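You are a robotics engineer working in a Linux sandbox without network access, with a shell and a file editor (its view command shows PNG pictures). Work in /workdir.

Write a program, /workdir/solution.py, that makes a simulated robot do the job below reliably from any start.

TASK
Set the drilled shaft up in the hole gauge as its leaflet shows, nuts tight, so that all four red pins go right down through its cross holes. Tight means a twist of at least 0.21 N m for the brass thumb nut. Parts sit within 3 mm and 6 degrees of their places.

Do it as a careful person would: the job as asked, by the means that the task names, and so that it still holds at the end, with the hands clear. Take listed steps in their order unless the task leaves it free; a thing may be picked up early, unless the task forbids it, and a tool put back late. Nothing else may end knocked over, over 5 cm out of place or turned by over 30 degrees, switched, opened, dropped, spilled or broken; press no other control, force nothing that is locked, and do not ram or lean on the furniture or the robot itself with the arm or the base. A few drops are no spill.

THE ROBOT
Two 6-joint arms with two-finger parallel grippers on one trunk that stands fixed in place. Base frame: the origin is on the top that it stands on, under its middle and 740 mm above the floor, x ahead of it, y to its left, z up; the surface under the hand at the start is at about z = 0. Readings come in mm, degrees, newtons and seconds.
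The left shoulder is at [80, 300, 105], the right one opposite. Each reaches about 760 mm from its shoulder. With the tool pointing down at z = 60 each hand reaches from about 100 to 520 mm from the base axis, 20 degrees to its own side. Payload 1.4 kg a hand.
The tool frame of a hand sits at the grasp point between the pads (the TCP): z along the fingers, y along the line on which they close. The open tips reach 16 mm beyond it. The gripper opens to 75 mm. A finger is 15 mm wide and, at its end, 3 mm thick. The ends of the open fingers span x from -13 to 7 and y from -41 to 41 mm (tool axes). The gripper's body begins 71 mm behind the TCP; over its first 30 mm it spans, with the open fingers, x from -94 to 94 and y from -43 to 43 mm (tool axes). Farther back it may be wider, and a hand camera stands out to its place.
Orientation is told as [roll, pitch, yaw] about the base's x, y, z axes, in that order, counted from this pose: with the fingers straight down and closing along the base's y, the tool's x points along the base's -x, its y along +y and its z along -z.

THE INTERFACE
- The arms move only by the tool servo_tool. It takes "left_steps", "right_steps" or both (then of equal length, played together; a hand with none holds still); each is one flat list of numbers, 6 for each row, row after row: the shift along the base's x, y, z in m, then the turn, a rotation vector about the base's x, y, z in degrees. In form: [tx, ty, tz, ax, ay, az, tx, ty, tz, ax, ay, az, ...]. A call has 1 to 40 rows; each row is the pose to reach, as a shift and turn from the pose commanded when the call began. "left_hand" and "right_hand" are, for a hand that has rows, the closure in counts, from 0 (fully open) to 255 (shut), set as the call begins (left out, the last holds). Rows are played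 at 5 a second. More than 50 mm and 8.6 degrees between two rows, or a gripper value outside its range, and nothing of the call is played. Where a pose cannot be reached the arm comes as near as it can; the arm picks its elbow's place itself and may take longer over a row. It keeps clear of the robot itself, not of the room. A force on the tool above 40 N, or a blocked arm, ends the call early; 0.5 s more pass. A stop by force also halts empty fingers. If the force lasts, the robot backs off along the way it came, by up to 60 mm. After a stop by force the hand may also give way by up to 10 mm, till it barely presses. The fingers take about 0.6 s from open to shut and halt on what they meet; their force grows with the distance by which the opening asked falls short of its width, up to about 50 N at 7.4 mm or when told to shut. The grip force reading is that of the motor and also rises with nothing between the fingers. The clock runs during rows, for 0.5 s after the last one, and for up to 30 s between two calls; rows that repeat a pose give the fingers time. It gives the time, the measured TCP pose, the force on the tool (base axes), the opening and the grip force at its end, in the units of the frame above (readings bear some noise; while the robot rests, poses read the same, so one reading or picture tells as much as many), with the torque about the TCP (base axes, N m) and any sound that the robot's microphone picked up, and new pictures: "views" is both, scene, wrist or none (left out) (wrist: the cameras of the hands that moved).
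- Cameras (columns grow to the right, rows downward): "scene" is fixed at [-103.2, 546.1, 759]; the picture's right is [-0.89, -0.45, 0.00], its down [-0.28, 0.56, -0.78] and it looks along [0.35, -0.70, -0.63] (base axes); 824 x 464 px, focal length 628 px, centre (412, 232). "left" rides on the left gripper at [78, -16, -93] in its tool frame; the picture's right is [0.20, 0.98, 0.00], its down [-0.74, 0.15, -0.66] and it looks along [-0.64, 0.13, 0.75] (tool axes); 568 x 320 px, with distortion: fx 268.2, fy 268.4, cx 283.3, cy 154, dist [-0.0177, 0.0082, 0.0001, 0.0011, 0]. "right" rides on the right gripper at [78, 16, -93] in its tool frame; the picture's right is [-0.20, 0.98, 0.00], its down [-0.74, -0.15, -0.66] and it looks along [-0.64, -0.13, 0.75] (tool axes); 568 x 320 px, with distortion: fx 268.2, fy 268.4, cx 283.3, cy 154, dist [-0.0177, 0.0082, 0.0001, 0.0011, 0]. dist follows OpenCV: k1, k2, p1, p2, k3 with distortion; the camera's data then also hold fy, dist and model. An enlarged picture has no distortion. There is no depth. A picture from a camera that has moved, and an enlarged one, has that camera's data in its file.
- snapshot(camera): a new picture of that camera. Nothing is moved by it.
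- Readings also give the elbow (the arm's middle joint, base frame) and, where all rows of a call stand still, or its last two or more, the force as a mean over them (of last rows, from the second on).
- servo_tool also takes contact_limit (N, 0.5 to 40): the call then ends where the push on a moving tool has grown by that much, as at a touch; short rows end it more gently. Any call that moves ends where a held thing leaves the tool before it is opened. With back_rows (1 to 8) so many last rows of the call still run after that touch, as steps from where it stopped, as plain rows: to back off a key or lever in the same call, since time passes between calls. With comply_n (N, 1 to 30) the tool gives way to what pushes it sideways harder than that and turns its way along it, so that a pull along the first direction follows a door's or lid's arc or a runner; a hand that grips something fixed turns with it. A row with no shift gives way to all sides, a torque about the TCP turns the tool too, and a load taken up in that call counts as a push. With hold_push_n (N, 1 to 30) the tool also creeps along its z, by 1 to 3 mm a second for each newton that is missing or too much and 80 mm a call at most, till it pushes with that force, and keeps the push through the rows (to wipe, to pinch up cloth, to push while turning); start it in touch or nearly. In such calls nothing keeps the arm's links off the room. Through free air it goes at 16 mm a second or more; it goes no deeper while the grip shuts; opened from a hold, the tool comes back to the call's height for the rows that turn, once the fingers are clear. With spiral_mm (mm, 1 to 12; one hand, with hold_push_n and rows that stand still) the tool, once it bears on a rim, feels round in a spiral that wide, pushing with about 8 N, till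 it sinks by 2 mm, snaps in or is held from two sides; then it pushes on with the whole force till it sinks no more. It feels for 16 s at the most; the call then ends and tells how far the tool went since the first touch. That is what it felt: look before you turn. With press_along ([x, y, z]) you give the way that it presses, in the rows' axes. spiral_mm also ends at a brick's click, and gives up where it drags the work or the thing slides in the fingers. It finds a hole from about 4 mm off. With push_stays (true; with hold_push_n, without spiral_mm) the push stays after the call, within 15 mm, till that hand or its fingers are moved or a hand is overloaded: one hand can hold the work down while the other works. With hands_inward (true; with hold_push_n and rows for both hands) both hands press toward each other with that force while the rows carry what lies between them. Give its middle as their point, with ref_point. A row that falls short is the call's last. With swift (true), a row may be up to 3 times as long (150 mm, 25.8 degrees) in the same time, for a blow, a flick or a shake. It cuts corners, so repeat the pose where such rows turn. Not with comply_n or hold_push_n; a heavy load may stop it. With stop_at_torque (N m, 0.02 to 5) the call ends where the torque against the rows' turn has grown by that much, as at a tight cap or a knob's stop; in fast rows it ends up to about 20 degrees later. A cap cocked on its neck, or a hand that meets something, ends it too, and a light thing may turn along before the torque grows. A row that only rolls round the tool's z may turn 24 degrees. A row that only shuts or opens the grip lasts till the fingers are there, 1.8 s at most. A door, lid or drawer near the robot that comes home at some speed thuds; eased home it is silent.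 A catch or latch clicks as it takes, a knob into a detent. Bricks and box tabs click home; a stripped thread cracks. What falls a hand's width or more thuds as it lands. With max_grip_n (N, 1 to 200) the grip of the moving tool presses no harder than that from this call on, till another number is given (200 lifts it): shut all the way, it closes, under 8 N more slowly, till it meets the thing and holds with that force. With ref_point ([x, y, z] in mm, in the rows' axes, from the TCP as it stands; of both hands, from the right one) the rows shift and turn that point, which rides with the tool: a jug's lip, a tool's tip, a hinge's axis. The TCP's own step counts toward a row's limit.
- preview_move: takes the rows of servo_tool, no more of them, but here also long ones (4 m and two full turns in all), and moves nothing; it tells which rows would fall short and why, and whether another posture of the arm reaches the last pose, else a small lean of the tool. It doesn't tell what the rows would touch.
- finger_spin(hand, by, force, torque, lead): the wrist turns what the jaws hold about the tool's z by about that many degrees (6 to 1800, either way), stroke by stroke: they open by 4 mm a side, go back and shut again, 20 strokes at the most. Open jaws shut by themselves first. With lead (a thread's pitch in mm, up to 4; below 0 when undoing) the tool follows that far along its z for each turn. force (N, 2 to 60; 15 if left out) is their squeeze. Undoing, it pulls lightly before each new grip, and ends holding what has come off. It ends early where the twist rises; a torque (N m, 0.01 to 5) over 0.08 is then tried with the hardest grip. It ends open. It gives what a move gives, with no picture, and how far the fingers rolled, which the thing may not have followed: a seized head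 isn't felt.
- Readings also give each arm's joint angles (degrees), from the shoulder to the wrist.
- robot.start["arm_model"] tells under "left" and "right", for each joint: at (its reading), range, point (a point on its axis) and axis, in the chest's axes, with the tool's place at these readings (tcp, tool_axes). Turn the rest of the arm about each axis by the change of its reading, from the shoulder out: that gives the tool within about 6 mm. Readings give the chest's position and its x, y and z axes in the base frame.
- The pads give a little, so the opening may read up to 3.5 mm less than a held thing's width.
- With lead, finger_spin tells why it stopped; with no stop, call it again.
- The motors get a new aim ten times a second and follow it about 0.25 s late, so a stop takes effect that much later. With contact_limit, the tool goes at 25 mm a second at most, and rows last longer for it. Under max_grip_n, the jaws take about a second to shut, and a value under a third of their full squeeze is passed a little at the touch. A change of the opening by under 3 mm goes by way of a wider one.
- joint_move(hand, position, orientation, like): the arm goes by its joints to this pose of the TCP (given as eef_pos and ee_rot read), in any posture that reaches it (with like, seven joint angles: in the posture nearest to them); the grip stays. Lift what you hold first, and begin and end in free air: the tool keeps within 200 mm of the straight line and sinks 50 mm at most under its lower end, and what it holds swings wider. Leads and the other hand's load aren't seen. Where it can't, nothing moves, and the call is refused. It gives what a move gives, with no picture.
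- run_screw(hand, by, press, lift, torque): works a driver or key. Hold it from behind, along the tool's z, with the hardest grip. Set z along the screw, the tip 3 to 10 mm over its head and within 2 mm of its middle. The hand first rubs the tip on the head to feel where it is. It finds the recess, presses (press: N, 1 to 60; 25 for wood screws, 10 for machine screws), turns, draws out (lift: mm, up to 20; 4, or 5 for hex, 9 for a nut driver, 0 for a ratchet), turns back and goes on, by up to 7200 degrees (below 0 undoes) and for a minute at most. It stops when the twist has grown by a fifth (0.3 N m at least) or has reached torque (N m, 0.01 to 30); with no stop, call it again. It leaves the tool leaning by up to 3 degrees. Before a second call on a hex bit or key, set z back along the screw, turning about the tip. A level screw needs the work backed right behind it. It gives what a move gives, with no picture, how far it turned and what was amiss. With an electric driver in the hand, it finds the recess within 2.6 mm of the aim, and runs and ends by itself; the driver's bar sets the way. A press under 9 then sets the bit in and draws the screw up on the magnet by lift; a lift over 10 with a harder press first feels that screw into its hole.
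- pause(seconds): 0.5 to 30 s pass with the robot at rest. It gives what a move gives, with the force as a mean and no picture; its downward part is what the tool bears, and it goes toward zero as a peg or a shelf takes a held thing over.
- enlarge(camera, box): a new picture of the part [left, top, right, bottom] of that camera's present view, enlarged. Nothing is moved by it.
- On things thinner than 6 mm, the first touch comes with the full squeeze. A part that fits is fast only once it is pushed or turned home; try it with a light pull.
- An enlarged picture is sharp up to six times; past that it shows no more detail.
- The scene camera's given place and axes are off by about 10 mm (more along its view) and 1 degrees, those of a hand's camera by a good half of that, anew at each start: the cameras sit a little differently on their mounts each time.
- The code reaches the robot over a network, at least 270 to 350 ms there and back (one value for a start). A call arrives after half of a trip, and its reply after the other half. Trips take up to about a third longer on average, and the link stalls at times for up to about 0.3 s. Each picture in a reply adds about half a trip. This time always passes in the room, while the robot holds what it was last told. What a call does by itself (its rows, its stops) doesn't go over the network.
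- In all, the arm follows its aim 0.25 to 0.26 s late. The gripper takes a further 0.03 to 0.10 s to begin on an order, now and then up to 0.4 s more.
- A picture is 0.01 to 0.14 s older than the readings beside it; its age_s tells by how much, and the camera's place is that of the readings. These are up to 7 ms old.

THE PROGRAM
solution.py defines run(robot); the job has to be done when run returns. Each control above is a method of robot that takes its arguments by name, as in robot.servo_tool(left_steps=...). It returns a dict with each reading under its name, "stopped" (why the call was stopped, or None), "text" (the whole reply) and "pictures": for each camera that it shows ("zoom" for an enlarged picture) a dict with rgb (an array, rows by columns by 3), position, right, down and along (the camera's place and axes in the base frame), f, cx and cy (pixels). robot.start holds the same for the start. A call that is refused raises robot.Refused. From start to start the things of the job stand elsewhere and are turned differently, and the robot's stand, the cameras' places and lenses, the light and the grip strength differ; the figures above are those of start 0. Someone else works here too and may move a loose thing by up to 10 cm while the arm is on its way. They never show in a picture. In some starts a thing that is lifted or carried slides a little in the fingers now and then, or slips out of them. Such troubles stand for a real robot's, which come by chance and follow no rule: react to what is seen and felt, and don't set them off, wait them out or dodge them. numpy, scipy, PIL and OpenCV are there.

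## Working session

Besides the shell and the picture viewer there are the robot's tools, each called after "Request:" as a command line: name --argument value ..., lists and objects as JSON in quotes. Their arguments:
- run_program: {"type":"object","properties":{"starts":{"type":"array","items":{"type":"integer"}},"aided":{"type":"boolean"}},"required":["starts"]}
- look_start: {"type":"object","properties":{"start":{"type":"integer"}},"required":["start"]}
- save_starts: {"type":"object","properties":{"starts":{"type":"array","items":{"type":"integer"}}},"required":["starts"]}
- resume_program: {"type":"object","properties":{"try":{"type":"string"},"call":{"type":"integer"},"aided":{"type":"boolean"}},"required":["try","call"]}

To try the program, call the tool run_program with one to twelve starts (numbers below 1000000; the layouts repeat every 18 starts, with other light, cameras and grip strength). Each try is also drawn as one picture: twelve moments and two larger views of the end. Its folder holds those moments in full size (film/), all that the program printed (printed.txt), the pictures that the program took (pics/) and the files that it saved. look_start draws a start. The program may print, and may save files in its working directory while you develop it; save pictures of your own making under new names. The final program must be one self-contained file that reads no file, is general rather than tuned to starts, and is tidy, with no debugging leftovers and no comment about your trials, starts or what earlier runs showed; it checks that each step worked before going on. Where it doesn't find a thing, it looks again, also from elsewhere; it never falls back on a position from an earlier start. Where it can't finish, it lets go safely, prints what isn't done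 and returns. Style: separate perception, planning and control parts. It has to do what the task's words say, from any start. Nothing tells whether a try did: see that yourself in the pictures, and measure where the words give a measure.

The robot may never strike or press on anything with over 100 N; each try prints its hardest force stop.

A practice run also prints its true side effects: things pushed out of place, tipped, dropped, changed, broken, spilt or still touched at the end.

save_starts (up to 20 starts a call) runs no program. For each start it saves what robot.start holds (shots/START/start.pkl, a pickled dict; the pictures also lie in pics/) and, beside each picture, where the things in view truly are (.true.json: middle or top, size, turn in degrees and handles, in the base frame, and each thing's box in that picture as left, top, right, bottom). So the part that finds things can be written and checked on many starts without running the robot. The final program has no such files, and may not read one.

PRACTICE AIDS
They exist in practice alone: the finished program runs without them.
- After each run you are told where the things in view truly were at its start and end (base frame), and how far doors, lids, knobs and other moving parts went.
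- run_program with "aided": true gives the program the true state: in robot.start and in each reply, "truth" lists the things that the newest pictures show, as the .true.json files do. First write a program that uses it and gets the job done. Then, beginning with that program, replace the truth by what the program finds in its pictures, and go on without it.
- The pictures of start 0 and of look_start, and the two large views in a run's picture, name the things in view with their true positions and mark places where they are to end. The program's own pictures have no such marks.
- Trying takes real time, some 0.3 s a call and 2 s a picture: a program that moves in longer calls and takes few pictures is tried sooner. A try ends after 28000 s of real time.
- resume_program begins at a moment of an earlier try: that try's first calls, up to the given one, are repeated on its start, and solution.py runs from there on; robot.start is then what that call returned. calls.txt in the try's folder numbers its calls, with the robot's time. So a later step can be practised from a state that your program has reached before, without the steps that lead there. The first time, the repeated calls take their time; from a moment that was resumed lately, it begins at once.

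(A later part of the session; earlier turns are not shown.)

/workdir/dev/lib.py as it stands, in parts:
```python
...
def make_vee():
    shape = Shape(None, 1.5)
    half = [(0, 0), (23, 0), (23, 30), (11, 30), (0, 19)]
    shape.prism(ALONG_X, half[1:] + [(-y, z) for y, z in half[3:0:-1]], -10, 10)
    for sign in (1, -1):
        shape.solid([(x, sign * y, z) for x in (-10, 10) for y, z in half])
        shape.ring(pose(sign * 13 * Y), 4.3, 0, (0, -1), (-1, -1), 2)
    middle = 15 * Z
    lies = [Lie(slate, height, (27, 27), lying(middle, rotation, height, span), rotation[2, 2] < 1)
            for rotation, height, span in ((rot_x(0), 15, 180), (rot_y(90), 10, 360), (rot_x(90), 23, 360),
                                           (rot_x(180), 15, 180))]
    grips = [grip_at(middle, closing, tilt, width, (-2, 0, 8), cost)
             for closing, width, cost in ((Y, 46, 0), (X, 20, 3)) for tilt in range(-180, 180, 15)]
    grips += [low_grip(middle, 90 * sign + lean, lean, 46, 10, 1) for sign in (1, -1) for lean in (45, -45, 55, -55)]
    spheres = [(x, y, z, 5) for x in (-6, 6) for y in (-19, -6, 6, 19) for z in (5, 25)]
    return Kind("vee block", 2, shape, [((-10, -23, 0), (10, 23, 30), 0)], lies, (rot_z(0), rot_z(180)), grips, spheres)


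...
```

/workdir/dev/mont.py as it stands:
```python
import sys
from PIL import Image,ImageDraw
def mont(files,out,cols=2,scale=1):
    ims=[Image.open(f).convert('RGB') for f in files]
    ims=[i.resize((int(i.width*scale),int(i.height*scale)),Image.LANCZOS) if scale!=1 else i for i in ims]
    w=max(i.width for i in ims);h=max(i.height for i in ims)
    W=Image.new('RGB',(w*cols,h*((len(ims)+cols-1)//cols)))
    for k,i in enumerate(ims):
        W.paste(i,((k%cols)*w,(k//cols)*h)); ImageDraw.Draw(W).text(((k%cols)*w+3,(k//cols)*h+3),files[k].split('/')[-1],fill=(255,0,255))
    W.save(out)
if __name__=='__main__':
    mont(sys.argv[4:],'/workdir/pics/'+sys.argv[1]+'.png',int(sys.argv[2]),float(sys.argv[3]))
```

```bash
cd /workdir; grep -v -E "gauge|confirm|cand (pin|thumb|bar|shaft)" runs/027_start52/log.txt | sed 's/, /,/g; s/vee block/vee/' | cut -c1-150 | awk '{k=$2 $3 $4 $5; if(k==p && $2=="TROUBLE") next; p=k; print}' | head -75
```

```text
  22    route 13 2
  37 calibrated right 4 0.36 frame [283.2,-262.8,0.0] -89.7 off [-0.0,0.1,-1.3,0.7,1.2,-2.1] mount [0.7,6.1,6.8,0.1,0.1,0.0]
  72 calibrated right 11 0.62 frame [283.6,-263.1,0.0] -90.1 off [0.1,-0.0,-1.9,1.0,1.1,-1.6] mount [0.8,5.8,7.0,-0.1,-0.0,0.1]
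 105 calibrated left 1 0.07 frame [283.6,-263.1,0.0] -90.1 off [-0.6,0.7,-0.5,2.1,-1.1,-1.0] mount [-1.7,-1.8,9.1,-0.0,0.2,0.1]
 136 calibrated left 11 0.82 frame [283.6,-263.1,0.0] -90.1 off [-0.1,0.6,-1.6,4.7,-0.7,-0.5] mount [-1.4,-1.9,9.0,0.1,0.3,0.1]
 152 search right [190.0,-73.1,10.0] {'pin holder': 1,'bar': 1,'shaft': 1,'vee': 2,'thumb nut': 2,'pin': 2} #6
 162     cand vee s0.75 v1.00 [255.1,-488.6,1.0] 0.58 #7
 162 search right [270.0,-513.1,10.0] {'pin holder': 1,'bar': 1,'shaft': 1,'vee': 1,'thumb nut': 1,'pin': 2} #9
 169 search right [350.0,-293.1,10.0] {'pin holder': 1,'bar': 1,'shaft': 1,'vee': 1,'pin': 2} #13
 177 search right [406.5,-386.6,9.0] {'pin holder': 1,'bar': 1,'shaft': 1,'vee': 1,'pin': 2} #18
 185 search right [424.5,-433.6,21.0] {'pin holder': 1,'shaft': 1,'vee': 1,'pin': 2} #22
 195 search right [413.0,-327.6,22.0] {'pin holder': 1,'shaft': 1,'vee': 1,'pin': 2} #26
 202 search right [305.5,-65.1,22.0] {'shaft': 1,'vee': 1,'pin': 2} #29
 206 search right [377.0,-68.6,7.0] {'shaft': 1,'vee': 1} #37
 214 search right [424.5,-148.6,21.0] {'shaft': 1,'vee': 1} #40
 222 search right [110.0,-593.1,10.0] {'shaft': 1,'vee': 1} #41
 230 search right [277.0,18.9,21.0] {'shaft': 1,'vee': 1} #43
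 241 search right [50.5,-225.1,15.0] {'shaft': 1,'vee': 1} #44
 245 search right [202.0,18.9,21.0] {'shaft': 1,'vee': 1} #45
 252     cand vee s0.91 v1.00 [120.2,-497.0,2.4] 0.66 #46
 252 search right [125.5,-477.6,15.0] {'shaft': 1} #47
 258 search right [424.5,-433.6,21.0] {'shaft': 1} #49
 271 search right [372.0,23.9,21.0] {'shaft': 1} #52
 282 search right [424.5,-148.6,21.0] {} #55
 282 MOVE call 80 real 224 vee 2 right c15 from [ 120. -497.    2.] tilt 0>0 open 66>66 w46 short 0
 303     at grip vee s0.94 v1.00  [-0.3,-0.7,0.6] #57
 306 gripped 45.7 46
 309     load vee s0.96 v0.85  [-0.1,-0.1,0.2,0.1,0.3,0.1] #58
 320 STOP right stopped in row 40 (right hand): the held thing left the tool; the commanded pose is now the measured one 0.0 [286.1,-205.6,198.5]
 320 TROUBLE the right arm was stopped in row 40 (right hand): the held thing left the tool; the commanded pose is now the measured one
 327     check vee s0.02 v1.00  [0.1,-1.8] #60
 331     check vee s0.09 v1.00  [0.5,8.6] #62
 337     check vee s0.08 v1.00  [0.4,0.5] #64
 343 search right [290.0,-193.1,10.0] {'vee': 1} #65
 346     cand vee s0.43 v1.00 [366.8,-123.4,0.1] 0.7 #68
 346     cand vee s0.95 v1.00 [357.9,-119.1,9.6] 0.71 #69
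 346     cand vee s0.46 v1.00 [357.6,-120.4,23.0] 0.67 #70
 346     cand vee s0.21 v1.00 [369.7,-125.0,30.3] 0.7 #71
 346 search right [368.0,-142.6,10.0] {} #72
 346 MOVE call 100 real 257 vee 1 right c147 from [ 358. -119.   10.] tilt 1>0 open 66>66 w46 relay [ 165. -568.   10.]
 364     at grip vee s0.92 v1.00  [-0.7,-0.1,1.1] #74
 366 gripped 45.7 46
 369     load vee s0.92 v0.83  [-0.0,-0.1,0.0,0.2,0.3,0.1] #75
 384     load vee s0.94 v0.83  [-0.2,-0.0,0.2,0.2,0.1,0.0] #76
 398     cand vee s0.88 v1.00 [163.2,-566.6,9.6] -1 #77
 398 MOVE call 118 real 288 vee 1 right c72 from [ 163. -567.   10.] tilt -45>45 open 66>66 w46 short 0
 410     cand vee s0.84 v1.00 [161.9,-567.3,10.8] -1 #79
 420     at grip vee s0.89 v1.00  [-0.4,-0.4,1.4] #80
 423 gripped 45.7 46
 426     load vee s0.93 v0.74  [0.2,-0.1,-0.3,-0.1,-1.4,-0.3] #81
 436     load vee s0.96 v0.74  [-0.1,-0.0,0.3,0.1,0.9,0.1] #82
 436   sight vee 1 [[4.0,2.2,20.5],[4.4,2.2,19.9]] cmd [-1.3,-0.5,20.9] F [0.0,-1.1,-1.8] w 45.7
 440     load vee s0.95 v0.74  [0.0,-0.0,-0.0,-0.0,-0.0,-0.0] #84
 440   sight vee 1 [[2.8,-0.9,9.7],[3.1,-0.9,9.6]] cmd [1.8,-0.8,10.7] F [0.9,-0.3,-1.4] w 45.7
 444     load vee s0.94 v0.74  [-0.0,0.0,0.0,0.0,0.0,0.0] #86
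 444   sight vee 1 [[2.0,0.0,11.3],[2.2,0.0,11.2]] cmd [1.5,0.0,12.0] F [-0.6,0.9,-2.2] w 45.7
 448     load vee s0.94 v0.74  [0.0,-0.0,-0.0,-0.0,0.0,-0.0] #88
 448   sight vee 1 [[0.0,-0.8,12.3],[0.1,-0.8,12.4]] cmd [-0.1,-0.6,12.7] F [-0.7,1.2,-1.3] w 45.7
 452     load vee s0.89 v0.74  [0.0,-0.0,-0.0,-0.0,-0.0,-0.0] #90
 452   sight vee 1 [[0.0,-0.1,5.5],[0.0,-0.1,5.5]] cmd [0.2,-0.2,2.3] F [0.1,0.1,-0.6] w 45.7
 455     load vee s0.90 v0.74  [-0.0,0.0,0.0,0.0,0.0,-0.0] #92
 455   sight vee 1 [[0.0,0.2,5.7],[-0.0,0.2,5.6]] cmd [0.5,-0.1,-3.2] F [-1.4,-1.4,4.7] w 45.7
 465     load vee s0.88 v0.74  [0.0,-0.0,-0.0,0.0,-0.0,0.0] #94
 465   sight vee 1 [[0.0,0.3,4.3],[0.1,0.3,4.1]] cmd [-0.2,0.1,-3.5] F [-1.2,0.9,2.3] w 45.7
 474     load vee s0.88 v0.74  [-0.0,-0.0,0.0,-0.0,0.0,-0.0] #96
 474   sight vee 1 [[-0.1,0.3,5.1],[-0.0,0.3,4.7]] cmd [0.2,0.2,-3.3] F [-1.8,1.4,2.7] w 45.7
 479     load vee s0.92 v0.74  [-0.0,0.0,0.0,0.0,0.1,0.0] #98
 479   sight vee 1 [[0.3,0.8,14.7],[0.3,0.8,14.7]] cmd [0.5,-0.2,14.7] F [-0.7,0.4,-2.0] w 45.7
 483     load vee s0.93 v0.74  [0.0,-0.0,-0.0,-0.0,-0.0,-0.0] #100
 483   sight vee 1 [[-0.9,0.3,13.8],[-0.8,0.3,13.7]] cmd [-0.8,0.2,13.7] F [-0.3,-0.1,-1.6] w 45.7
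 487     load vee s0.93 v0.74  [0.0,0.0,-0.0,0.0,-0.0,-0.0] #102
 487   sight vee 1 [[-0.3,0.2,13.5],[-0.4,0.2,13.6]] cmd [-0.1,0.1,13.6] F [-0.3,-0.6,-1.8] w 45.7
 491     load vee s0.89 v0.74  [0.0,0.0,-0.0,0.0,-0.1,0.0] #104
 491   sight vee 1 [[-0.1,0.2,5.2],[-0.0,0.2,5.2]] cmd [-0.4,-0.0,3.7] F [1.1,-1.2,-2.1] w 45.7
 495     load vee s0.90 v0.74  [-0.0,0.0,0.0,0.0,0.0,0.0] #106
```

```bash
cd /workdir; awk '$1>=495' runs/027_start52/log.txt | grep -v -E "gauge|confirm|cand (pin|thumb|bar|shaft)| load " | sed 's/, /,/g; s/vee block/vee/; s/the commanded pose is now the measured one//' | cut -c1-130 | awk '{k=$2 $3 $4 $5; if(k==p && $2=="TROUBLE") next; p=k; print}' | grep -v -E "cand vee s0.[0-5]" | head -70
```

```text
 495   sight vee 1 [[0.0,0.2,5.4],[-0.0,0.2,4.9]] cmd [0.5,-0.1,-3.2] F [-0.5,-0.5,2.4] w 45.7
 504   sight vee 1 [[0.2,0.3,4.8],[0.1,0.3,4.6]] cmd [0.2,0.0,-3.5] F [-2.4,-0.2,2.7] w 45.7
 514   sight vee 1 [[0.3,0.3,4.2],[0.3,0.3,3.8]] cmd [-0.5,-0.1,-3.2] F [0.8,-0.3,2.4] w 45.7
 518   sight vee 1 [[0.6,0.9,13.9],[0.5,0.9,13.8]] cmd [0.4,0.1,14.8] F [-0.4,0.8,-2.7] w 45.7
 522   sight vee 1 [[0.1,1.2,14.1],[0.2,1.2,13.9]] cmd [0.0,0.9,13.9] F [0.0,-0.6,-2.3] w 45.7
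 526   sight vee 1 [[-0.4,-0.7,12.6],[-0.3,-0.7,12.7]] cmd [-0.2,-0.6,12.9] F [0.1,-1.4,-1.4] w 45.7
 530   sight vee 1 [[0.1,0.2,7.5],[-0.0,0.2,7.3]] cmd [-0.0,-0.0,3.3] F [-1.6,1.3,-0.9] w 45.7
 539   sight vee 1 [[0.3,0.2,4.9],[0.2,0.2,4.7]] cmd [-0.0,-0.1,-2.5] F [-0.6,0.6,1.8] w 45.7
 549   sight vee 1 [[0.3,0.2,5.1],[0.2,0.2,4.7]] cmd [-0.3,0.2,-3.5] F [-0.9,0.1,2.5] w 45.7
 553   sight vee 1 [[0.8,-0.0,14.2],[0.7,-0.0,14.3]] cmd [0.0,0.1,15.0] F [0.0,-0.6,-2.3] w 45.7
 557   sight vee 1 [[-0.2,-0.6,14.0],[-0.2,-0.6,13.9]] cmd [-0.2,-0.4,13.9] F [0.7,-0.2,-2.6] w 45.7
 561   sight vee 1 [[0.4,0.0,5.8],[0.3,0.0,5.7]] cmd [0.1,-0.5,4.1] F [-0.7,1.2,-0.8] w 45.7
 565   sight vee 1 [[0.4,0.2,5.3],[0.3,0.2,5.1]] cmd [0.3,0.2,-3.3] F [-0.8,-1.6,2.4] w 45.7
 574   sight vee 1 [[0.3,0.2,4.6],[0.4,0.2,4.3]] cmd [0.1,0.0,-3.2] F [-3.1,1.5,1.5] w 45.7
 584   sight vee 1 [[0.4,0.2,3.5],[0.3,0.2,3.3]] cmd [0.1,-0.3,-3.6] F [-1.7,-0.1,1.9] w 45.7
 588   sight vee 1 [[-0.2,1.0,13.7],[-0.2,1.0,13.8]] cmd [-0.3,0.5,14.9] F [0.3,0.2,-2.6] w 45.7
 588 TROUBLE the vee 1 does not go into its seat
 616 MOVE call 200 real 438 vee 1 right c108 from [ 148. -557.   11.] tilt -45>45 open 66>66 w46 relay [  75. -568.    0.]
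 631     at grip vee s0.94 v1.00  [0.4,-1.0,2.8] #140
 634     at grip vee s0.95 v1.00  [1.1,-0.4,2.5] #141
 638     at grip vee s0.95 v1.00  [1.8,-0.6,2.4] #142
 640 gripped 45.8 46
 666 MOVE call 219 real 463 vee 2 right c16 from [  78. -567.    4.] tilt 1>0 open 66>66 w46 short 0
 680     at grip vee s0.93 v1.00  [-1.0,-1.2,1.2] #146
 682 gripped 45.9 46
 699 STOP right stopped in row 15 (right hand): the held thing left the tool;  0.0 [281.8,-205.5,72.5]
 699 TROUBLE the right arm was stopped in row 15 (right hand): the held thing left the tool; 
 707     check vee s0.04 v1.00  [0.5,-0.2] #149
 711     check vee s0.07 v0.85  [0.2,-1.2] #151
 716     check vee s0.12 v1.00  [0.2,10.5] #153
 723 search right [290.0,-193.1,10.0] {'vee': 1} #159
 727 search right [310.0,-113.1,10.0] {'vee': 1} #167
 742 search right [-9.5,-312.6,23.0] {'vee': 1} #173
 752 search right [195.5,-167.6,23.0] {'vee': 1} #175
 761 search right [335.5,-185.1,10.0] {'vee': 1} #181
 768 search right [150.5,-192.6,15.0] {'vee': 1} #182
 779 search right [335.5,-185.1,10.0] {'vee': 1} #189
 787 search right [195.5,-167.6,23.0] {'vee': 1} #200
 798 search right [0.5,-320.1,15.0] {'vee': 1} #205
 807 search right [130.5,-285.1,10.0] {'vee': 1} #208
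 810 search right [150.5,-192.6,15.0] {'vee': 1} #211
 819 search right [-2.0,-507.6,10.0] {'vee': 1} #212
 822 search right [23.0,-682.6,10.0] {'vee': 1} #224
 830 search right [28.0,-642.6,23.0] {'vee': 1} #233
 836 search right [10.5,-815.1,10.0] {'vee': 1} #243
 843 search right [103.0,-832.6,15.0] {'vee': 1} #248
 847 search right [108.0,-677.6,15.0] {'vee': 1} #253
 862 search right [33.0,-270.1,10.0] {'vee': 1} #262
 877     cand vee s0.80 v0.65 [255.8,-489.8,-0.0] -1 #263
 877 search right [148.0,-320.1,10.0] {'vee': 1} #265
 892 search right [203.0,-245.1,23.0] {'vee': 1} #274
 902 search right [100.5,-797.6,23.0] {'vee': 1} #279
 915 short row 4 (row 4: the arm would meet the robot's body; short by 29.0 mm and 0.0 degrees) [113.5,-9.8,121.3,85.7,78.7,43.2]
 915 TROUBLE view the right arm fell short of a pose
 915 search right [33.0,-270.1,10.0] {'vee': 1} None
 915 MOVE call 308 real 597 vee 2 right c10 from [ 256. -490.   -0.] tilt 0>0 open 66>66 w46 short 0
 932     at grip vee s0.96 v1.00  [-1.7,1.0,-1.3] #281
 934 gripped 45.8 46
 951   sight vee 2 [[1.3,-0.3,26.2],[1.3,-0.3,26.4]] cmd [0.2,-0.6,21.9] F [0.8,0.4,1.0] w 45.8
 955   sight vee 2 [[12.9,0.4,18.5],[13.2,0.4,18.8]] cmd [9.8,0.4,17.1] F [0.9,-2.1,3.0] w 45.8
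 959   sight vee 2 [[-1.9,-2.3,9.7],[-1.9,-2.3,9.4]] cmd [-1.3,-1.7,10.8] F [0.4,-0.4,-1.3] w 45.8
 963   sight vee 2 [[-6.5,-2.1,10.2],[-6.6,-2.1,9.9]] cmd [-5.0,-1.7,11.0] F [1.1,0.5,-1.2] w 45.8
 967   sight vee 2 [[-2.9,0.5,12.0],[-3.0,0.5,12.0]] cmd [-2.2,0.4,12.5] F [-0.3,-0.3,-1.7] w 45.8
 971   sight vee 2 [[-1.8,1.2,13.2],[-1.9,1.2,13.3]] cmd [-1.4,0.9,13.4] F [-0.3,-0.3,-1.8] w 45.8
 975   sight vee 2 [[-0.8,-0.1,12.5],[-0.9,-0.1,12.4]] cmd [-0.6,0.0,12.7] F [-0.3,-0.4,-1.2] w 45.8
 979   sight vee 2 [[0.4,-0.3,4.0],[0.4,-0.3,3.9]] cmd [1.1,-0.0,2.4] F [0.8,0.9,-1.9] w 45.8
 982   sight vee 2 [[0.4,0.1,0.7],[0.4,0.1,0.8]] cmd [0.8,-0.3,-3.4] F [0.9,0.7,1.2] w 45.8
 991     check vee s0.95 v1.00  [0.2,0.5] #302
1003 search right [23.0,-767.6,10.0] {'vee': 1} #306
1010 search right [-2.0,-507.6,10.0] {'vee': 1} #315
```

```bash
cd /workdir/runs/027_start52; ls film; python3 /workdir/dev/mont.py a 1 1 ov/069.jpg ov/077.jpg ov/094.jpg
```

```text
00_0s.png
01_43s.png
02_86s.png
03_165s.png
04_246s.png
05_356s.png
06_501s.png
07_700s.png
08_914s.png
09_1128s.png
10_1324s.png
11_1571s.png
```

View /workdir/pics/a.png

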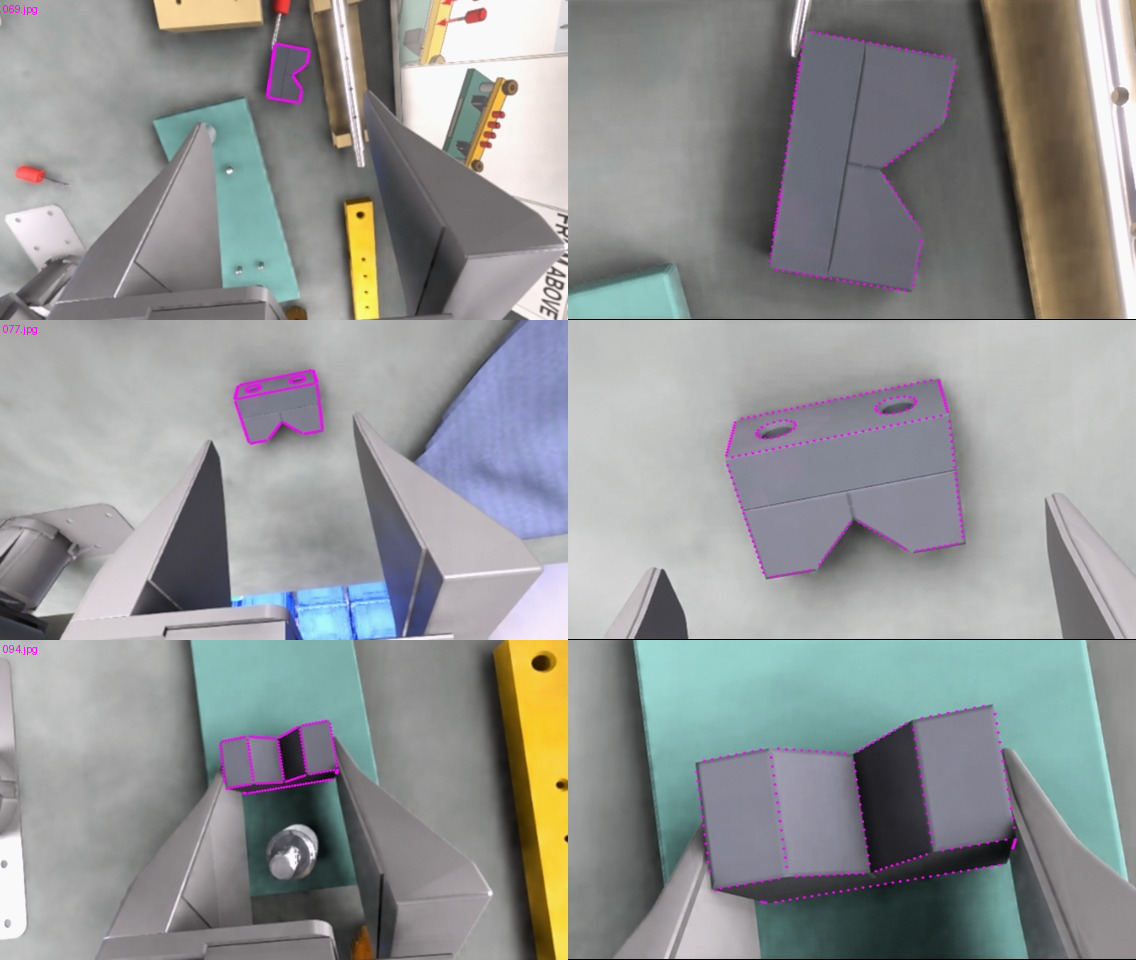

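```bash
cd /workdir/runs/027_start52; python3 - <<'E'
import cv2,numpy as np
a=[cv2.imread('film/%s.png'%n) for n in('07_700s','08_914s')];print(a[0].shape)
b=[cv2.imread('ov/%03d.jpg'%n)[:,:568] for n in(149,151,159,167)]
top=np.hstack([cv2.resize(x,(568,int(568*x.shape[0]/x.shape[1]))) for x in a])
cv2.imwrite('/workdir/pics/a.png',np.vstack([top,np.hstack(b[:2]),np.hstack(b[2:])]))
E
```

```text
(400, 640, 3)
```

View /workdir/pics/a.png

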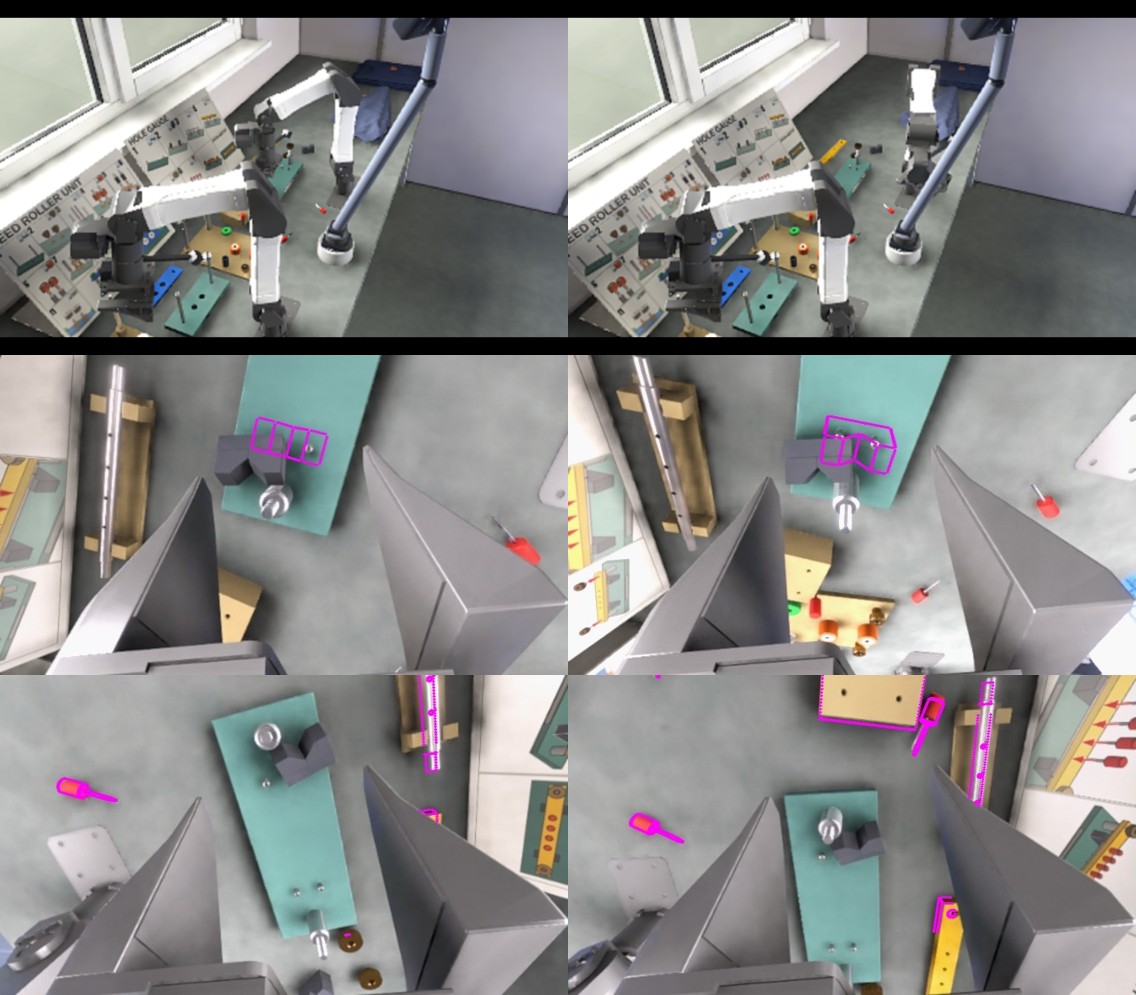

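```bash
cd /workdir; awk '$1>=720 && $1<=790' runs/027_start52/log.txt | grep -E "cand|search" | sed 's/, /,/g; s/vee block/vee/' | cut -c1-100 | head -40; cat dev/vw.py; cat dev/src/30_parts.py
```

```text
 723     cand vee s0.38 v0.69 [310.4,-200.2,22.9] 0.77 #154
 723     cand vee s0.34 v0.96 [308.6,-184.4,18.4] 0.75 #155
 723     cand vee s0.14 v1.00 [324.8,-185.3,28.0] 0.76 #156
 723     cand vee s0.33 v1.00 [303.8,-171.1,40.6] 0.73 #157
 723     cand vee s0.29 v0.96 [309.2,-183.0,48.3] 0.75 #158
 723 search right [290.0,-193.1,10.0] {'vee': 1} #159
 727     cand vee s0.21 v0.58 [301.9,-178.6,23.1] 0.77 #162
 727     cand vee s0.30 v0.89 [307.6,-182.4,18.3] 0.75 #163
 727     cand vee s0.54 v0.83 [310.4,-198.6,28.8] 0.76 #164
 727     cand vee s0.21 v0.94 [317.2,-180.2,40.8] 0.73 #165
 727     cand vee s0.49 v0.88 [307.0,-184.6,48.0] 0.75 #166
 727 search right [310.0,-113.1,10.0] {'vee': 1} #167
 742     cand vee s0.22 v1.00 [50.4,-306.0,-0.1] 0.45 #168
 742     cand vee s0.25 v1.00 [54.8,-286.5,9.9] 0.44 #169
 742     cand vee s0.27 v1.00 [42.5,-318.4,22.9] 0.45 #170
 742     cand vee s0.14 v1.00 [150.2,-200.1,22.5] 0.38 #171
 742     cand vee s0.23 v1.00 [54.5,-308.1,30.2] 0.45 #172
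 742 search right [-9.5,-312.6,23.0] {'vee': 1} #173
 752 search right [195.5,-167.6,23.0] {'vee': 1} #175
 761     cand vee s0.22 v0.58 [285.2,-185.2,22.9] 0.75 #176
 761     cand vee s0.22 v0.91 [307.8,-185.8,18.3] 0.73 #177
 761     cand vee s0.41 v1.00 [312.5,-199.9,28.4] 0.74 #178
 761     cand vee s0.32 v0.93 [290.1,-193.8,40.8] 0.71 #179
 761     cand vee s0.24 v0.90 [307.2,-184.5,48.3] 0.73 #180
 761 search right [335.5,-185.1,10.0] {'vee': 1} #181
 768 search right [150.5,-192.6,15.0] {'vee': 1} #182
 779     cand vee s0.26 v0.61 [287.4,-193.6,22.9] 0.78 #184
 779     cand vee s0.39 v0.97 [306.3,-184.7,17.9] 0.76 #185
 779     cand vee s0.28 v1.00 [312.4,-200.9,28.1] 0.77 #186
 779     cand vee s0.26 v0.89 [304.0,-166.9,40.7] 0.74 #187
 779     cand vee s0.29 v1.00 [306.6,-184.0,47.9] 0.76 #188
 779 search right [335.5,-185.1,10.0] {'vee': 1} #189
 787     cand vee s0.20 v0.79 [353.3,-177.5,-0.1] 0.48 #191
 787     cand vee s0.27 v1.00 [376.0,-179.3,10.5] 0.55 #192
 787     cand vee s0.28 v0.53 [302.4,-170.0,22.8] 0.61 #193
 787     cand vee s0.21 v0.73 [353.7,-191.7,22.9] 0.43 #194
 787     cand vee s0.26 v0.96 [355.2,-178.8,30.1] 0.48 #195
 787     cand vee s0.20 v0.98 [308.4,-182.9,17.8] 0.63 #196
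 787     cand vee s0.27 v0.85 [318.4,-167.5,27.8] 0.62 #197
 787     cand vee s0.33 v0.82 [303.2,-171.2,40.6] 0.64 #198
from harness import *
def load_views(run):
    out=[];f=open('/workdir/runs/%s/views.pkl'%run,'rb')
    while True:
        try: out.append(pickle.load(f))
        except EOFError: return out
KN={k.name:k for k in LOOSE_KINDS}
def mk(d):
    ps=[]
    for p in d['pics']:
        q=copy.copy(p);q.rgb=cv2.imdecode(p.rgb,1).astype(np.float32);ps.append(q)
    v=View(ps[0],d['model'],d['joints'],d['opening'],None);v.pictures=ps;v.zoom=lambda *a:None
    b=Bench(d['frame'])
    for s in SEATS:
        if s.name in d['seated']: b.mark(s,True)
    b.loose=[Thing(KN[n],p) for n,p in d['loose']]
    return v,b


# ======================================================================================
# The parts of the gauge: how they look, lie and may be gripped, and where they belong
# ======================================================================================

PLATE = 18.0                    # height of the base's top
BAR_LEVEL = PLATE + 35          # height of the posts
STUDS, DOWELS, PIN_HOLES = (101.1, -101.1), (61.2, -61.2), (13, -13, 39, -39)
ALONG_X = pose(rotation=np.array([Y, Z, X]).T)

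# A way of lying: the footprint (half sizes, at a level) that a tint then fills, the poses that share it, and
# whether it comes only from a fall, or from being kept in a holder.
Lie = namedtuple("Lie", "tint level footprint poses fallen kept", defaults=[False, False])
# A place in the gauge: how far above it the part first touches, and the points that must meet.
Seat = namedtuple("Seat", "name kind pose entry feelers")


class Grip:
    """The tool's pose in the part's frame, the width between the fingers and a penalty."""

    def __init__(self, tool, width, cost):
        self.tool, self.width, self.cost = tool, width, cost


class Kind:
    """A kind of thing.

    twins are the turns after which it is the same as before; found is the least share of its edges that a
    picture must bear out; makeshifts are (pose, penalty) in which it may be left in a seat if no hand gets it home.
    """

    def __init__(self, name, count, shape, boxes, lies, twins=(), grips=(), spheres=(), found=0.72, makeshifts=()):
        self.name, self.count, self.shape, self.boxes, self.lies = name, count, shape, boxes, lies
        self.twins, self.found, self.makeshifts = [pose(rotation=twin) for twin in twins], found, list(makeshifts)
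        self.grips, self.spheres = grips, np.array(spheres, float)
        self.middle = (shape.corners.min(0) + shape.corners.max(0)) / 2
        self.size = float(np.linalg.norm(shape.corners - self.middle, axis=1).max())
        self.heart = carry(inverse(lies[0].poses[0]), lies[0].level * Z)


def grip_at(bite, closing, tilt, width, place, cost=0.0):
    """A grip from above, tilted about its closing axis, with the point bite at place in the tool."""
    ahead = turn(np.multiply(closing, tilt)) @ -Z
    rotation = np.array([np.cross(closing, ahead), closing, ahead]).T
    return Grip(pose(bite - rotation @ place, rotation), width, cost)


def low_grip(bite, tilt, lean, width, height, less=0.0):
    """A grip of a point at a height over the table, as deep as the fingertips of a leaning hand may go, or less."""
    down = rot_y(-lean) @ Z
    side = (3 * down[0] - 1) * X
    depth = ((FINGER_TIP - side) @ down).max() - height + 0.6
    return grip_at(bite, Y, tilt, width, side + (depth + less) / down[2] * Z, 6 * less)


def lying(middle, rotation, height, span):
    """Poses with the point middle at a height, turned about the upright through a span of angles."""
    return [pose(height * Z, rot_z(yaw) @ rotation) @ pose(-middle) for yaw in range(0, span, 30)]


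def make_base():
    shape = Shape(teal, 2.5)
    shape.block((-125, -44.85, 2.4), (125, 44.85, PLATE), 0.5)
    boxes = [((-125, -45, 0), (125, 45, PLATE), 0)]
    for x in STUDS:
        top = BAR_LEVEL + 24.2
        shape.lathe(pose((x, 0, 0)), [(0, PLATE), (10, PLATE), (10, BAR_LEVEL - 1.6), (8.4, BAR_LEVEL),
                                      (4, BAR_LEVEL), (4, top - 1), (3, top), (0, top)])
        boxes += [((x - 10, -10, 0), (x + 10, 10, BAR_LEVEL), 10), ((x - 4, -4, 0), (x + 4, 4, top), 4)]
    for x, y in itertools.product(DOWELS, (13, -13)):
        shape.lathe(pose((x, y, PLATE)), [(0, 0), (2.95, 0), (2.95, 8), (2.35, 8.6), (0, 8.6)])
        boxes.append(((x - 3, y - 3, 0), (x + 3, y + 3, PLATE + 8.6), 3))
    return Kind("base", 1, shape, boxes, [Lie(teal, 12, (125, 45), [pose()])])


def make_holder():
    shape = Shape(None, 2.5)
    shape.block((-40, -40, 0), (40, 40, 35), 0.5)
    return Kind("pin holder", 1, shape, [((-41, -41, 0), (41, 41, 35), 0)], [Lie(wood, 22, (42, 42), [pose()])])


def make_vee():
    shape = Shape(None, 1.5)
    half = [(0, 0), (23, 0), (23, 30), (11, 30), (0, 19)]
    shape.prism(ALONG_X, half[1:] + [(-y, z) for y, z in half[3:0:-1]], -10, 10)
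    for sign in (1, -1):
        shape.solid([(x, sign * y, z) for x in (-10, 10) for y, z in half])
        shape.ring(pose(sign * 13 * Y), 4.3, 0, (0, -1), (-1, -1), 2)
    middle = 15 * Z
    lies = [Lie(slate, height, (27, 27), lying(middle, rotation, height, span), rotation[2, 2] < 1)
            for rotation, height, span in ((rot_x(0), 15, 180), (rot_y(90), 10, 360), (rot_x(90), 23, 360),
                                           (rot_x(180), 15, 180))]
    grips = [grip_at(middle, closing, tilt, width, (-2, 0, 8), cost)
             for closing, width, cost in ((Y, 46, 0), (X, 20, 3)) for tilt in range(-180, 180, 15)]
    grips += [low_grip(middle, 90 * sign + lean, lean, 46, 10, 1) for sign in (1, -1) for lean in (45, -45, 55, -55)]
    spheres = [(x, y, z, 5) for x in (-6, 6) for y in (-19, -6, 6, 19) for z in (5, 25)]
    return Kind("vee block", 2, shape, [((-10, -23, 0), (10, 23, 30), 0)], lies, (rot_z(0), rot_z(180)), grips, spheres)


def make_shaft():
    shape = Shape(lit, 2.5)
    half = [(5, 73.8), (4, 73.8), (4, 90), (0, 90)]
    shape.lathe(ALONG_X, [(r, -x) for r, x in half[::-1]] + half)
    angles = np.radians(np.arange(15, 360, 30.0))
    radial = np.c_[np.cos(angles), np.sin(angles), 0 * angles]
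    for x, sign in itertools.product(PIN_HOLES, (1, -1)):
        rim = 1.6 * radial + np.sqrt(25 - (1.6 * radial[:, 1:2]) ** 2) * sign * Z
        outward = unit(rim * (0, 1, 1))
        shape.add(rim + x * X, unit(np.cross(outward, radial)), outward, -outward - 0.1 * radial, 2, True)
    lies = [Lie(unwooden, 21, (68, 4.5), [pose((x, 0, 21)) for x in range(-21, 22, 7)], kept=True),
            Lie(gleam, 5, (90, 4.5), [pose(5 * Z, rot_x(roll)) for roll in range(0, 180, 30)], True)]
    grips = [grip_at(0 * Z, Y, tilt, 10, (-2, 0, depth), cost) for tilt in (0, 15, -15) for depth, cost in ((6, 0), (11, 8))]
    grips = [Grip(pose(rotation=rot_x(roll)) @ grip.tool, 10, grip.cost) for grip in grips for roll in range(-90, 90, 10)]
    twins = [rot_z(yaw) @ rot_x(roll) for yaw in (0, 180) for roll in (0, 180)]
    return Kind("shaft", 1, shape, [((-90, -5, -5), (90, 5, 5), 0)], lies, twins, grips,
                [(x, 0, 0, 5) for x in np.linspace(-86, 86, 19)], 0.56,
                [(pose(rotation=rot_x(sign * roll)), 150 + 2 * roll) for roll in (20, 40, 60) for sign in (1, -1)])


def make_bar():
    shape = Shape(yellow, 2.5)
    shape.prism(pose(), [(-116, -14), (116, -14), (116, 14), (-116, 14)], 0, 12)
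    shape.solid(list(itertools.product((-116, 116), (-14, 14), (0, 10.3))))
    for x, radius in [(x, 1.78) for x in PIN_HOLES] + [(x, 4.28) for x in STUDS]:
        shape.ring(pose(x * X), radius + 1.4, 12, (0, 1), (-1, 1))
        shape.ring(pose(x * X), radius, 10.6, (-1, 1), (-1, 0))
    grips = [grip_at(6 * Z, Y, tilt, 28, (-1, 0, 10)) for tilt in (0, 10, -10, 20, -20)]
    return Kind("bar", 1, shape, [((-116, -14, 0), (116, 14, 12), 0)], [Lie(yellow, 9, (116, 14), [pose()])],
                (rot_z(0), rot_z(180)), grips, [(x, y, 6, 6) for x in np.linspace(-111, 111, 21) for y in (-9, 9)])


def make_nut():
    shape = Shape(None, 1.5, 0.8)
    shape.lathe(pose(), [(0, 7), (14.85, 7), (14.85, 16), (0, 16)])
    shape.lathe(pose(), [(0, 0), (8, 0), (8, 7), (0, 7)], 0.5)
    shape.ring(pose(), 4.9, 16, (0, 1), (-1, 1))
    shape.ring(pose(), 4.9, 0, (0, -1), (-1, -1))
    middle = 11.5 * Z
    lies = [Lie(brass, 13, (14, 14), [pose()]),
            Lie(brass, 14, (12, 12), lying(middle, rot_x(90), 14.8, 360), True),
            Lie(brass, 14, (13, 13), lying(middle, rot_x(46.7), 13.8, 360), True),
            Lie(brass, 8, (14, 14), lying(middle, rot_x(180), 4.5, 1), True)]
    grips = [grip_at(middle, Y, tilt, 29.5, (0, 0, 7.5)) for tilt in sorted(range(-135, 136, 15), key=abs)]
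    grips += [low_grip(middle, 180 + tilt, tilt, 29.5, 4.5) for tilt in range(-60, 61, 15)]
    spheres = [(9 * np.cos(a), 9 * np.sin(a), 11, 6) for a in np.arange(8) * np.pi / 4] + [(0, 0, 7, 7)]
    return Kind("thumb nut", 2, shape, [((-15, -15, 0), (15, 15, 16), 15)], lies,
                [rot_z(yaw) for yaw in range(0, 360, 15)], grips, spheres)


def make_pin():
    shape = Shape(red, 1.2)
    shape.lathe(pose(), [(0, 0), (6, 0), (7, 1), (7, 19), (6, 20), (0, 20)], tinted=True)
    shape.lathe(pose(), [(0, -30), (0.4, -30), (1.4, -25.6), (1.4, 0), (0, 0)], 0.5)
    lies = [Lie(red, 45, (8, 8), [pose(35 * Z)], kept=True), Lie(red, 7, (8, 8), lying(10 * Z, rot_y(90), 7, 360))]
    grips = [grip_at(10 * Z, Y, tilt, 14, (-1, 0, 9)) for tilt in (0, -15, 15, -30, 30)]
    grips += [low_grip(11 * Z, sign * tilt, sign * (tilt - 90), 14, 7, less) for sign in (1, -1)
              for tilt in (55, 62, 70, 80, 90, 105, 120) for less in ((0, 2.5) if 70 < tilt < 120 else (0,))]
    spheres = [(0, 0, z, 7) for z in (5, 15)] + [(0, 0, z, 2) for z in (-7, -14, -21, -28)]
    return Kind("pin", 4, shape, [((-7, -7, 0), (7, 7, 20), 7), ((-1.5, -1.5, -30), (1.5, 1.5, 0), 1.5)], lies,
                [rot_z(yaw) for yaw in range(0, 360, 15)], grips, spheres,
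                makeshifts=[(pose(short * Z), 3 * short) for short in (4, 8)])


BASE, HOLDER, VEE, SHAFT, BAR, NUT, PIN = (
    make() for make in (make_base, make_holder, make_vee, make_shaft, make_bar, make_nut, make_pin))
LOOSE_KINDS = (HOLDER, BAR, SHAFT, VEE, NUT, PIN)
SHAFT_REST = ((-72, -20, -21), (72, 20, -12), 0), ((-72, -20, -21), (-50, 20, 2), 0), ((50, -20, -21), (72, 20, 2), 0)
STEPS = [[Seat("vee block %d" % (i + 1), VEE, pose((x, 0, PLATE)), 8.6, (13 * Y, -13 * Y)) for i, x in enumerate(DOWELS)],
         [Seat("shaft", SHAFT, pose((0, 0, PLATE + 26.07)), 12, [(x, 0, z) for x in DOWELS for z in (-7, 7)])],
         [Seat("bar", BAR, pose(BAR_LEVEL * Z), 24.2, [x * X for x in STUDS])],
         [Seat("thumb nut %d" % (i + 1), NUT, pose((x, 0, BAR_LEVEL + 12)), 12.2, (0 * Z, 16 * Z))
          for i, x in enumerate(STUDS)],
         [Seat("pin %d" % (i + 1), PIN, pose((x, 0, BAR_LEVEL + 12)), 30, (-30 * Z, -10 * Z))
          for i, x in enumerate(PIN_HOLES)]]
SEATS = [seat for step in STEPS for seat in step]


def misfit(seat, place):
    """How far a part, at a pose in the gauge's frame, is beside its seat and how far above it."""
    misses = min((carry(place, seat.feelers) - carry(seat.pose @ twin, seat.feelers) for twin in seat.kind.twins),
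                 key=lambda misses: misses.std(0).sum())
    return float(np.linalg.norm(misses[:, :2], axis=1).max()), float(misses[:, 2].max())
```

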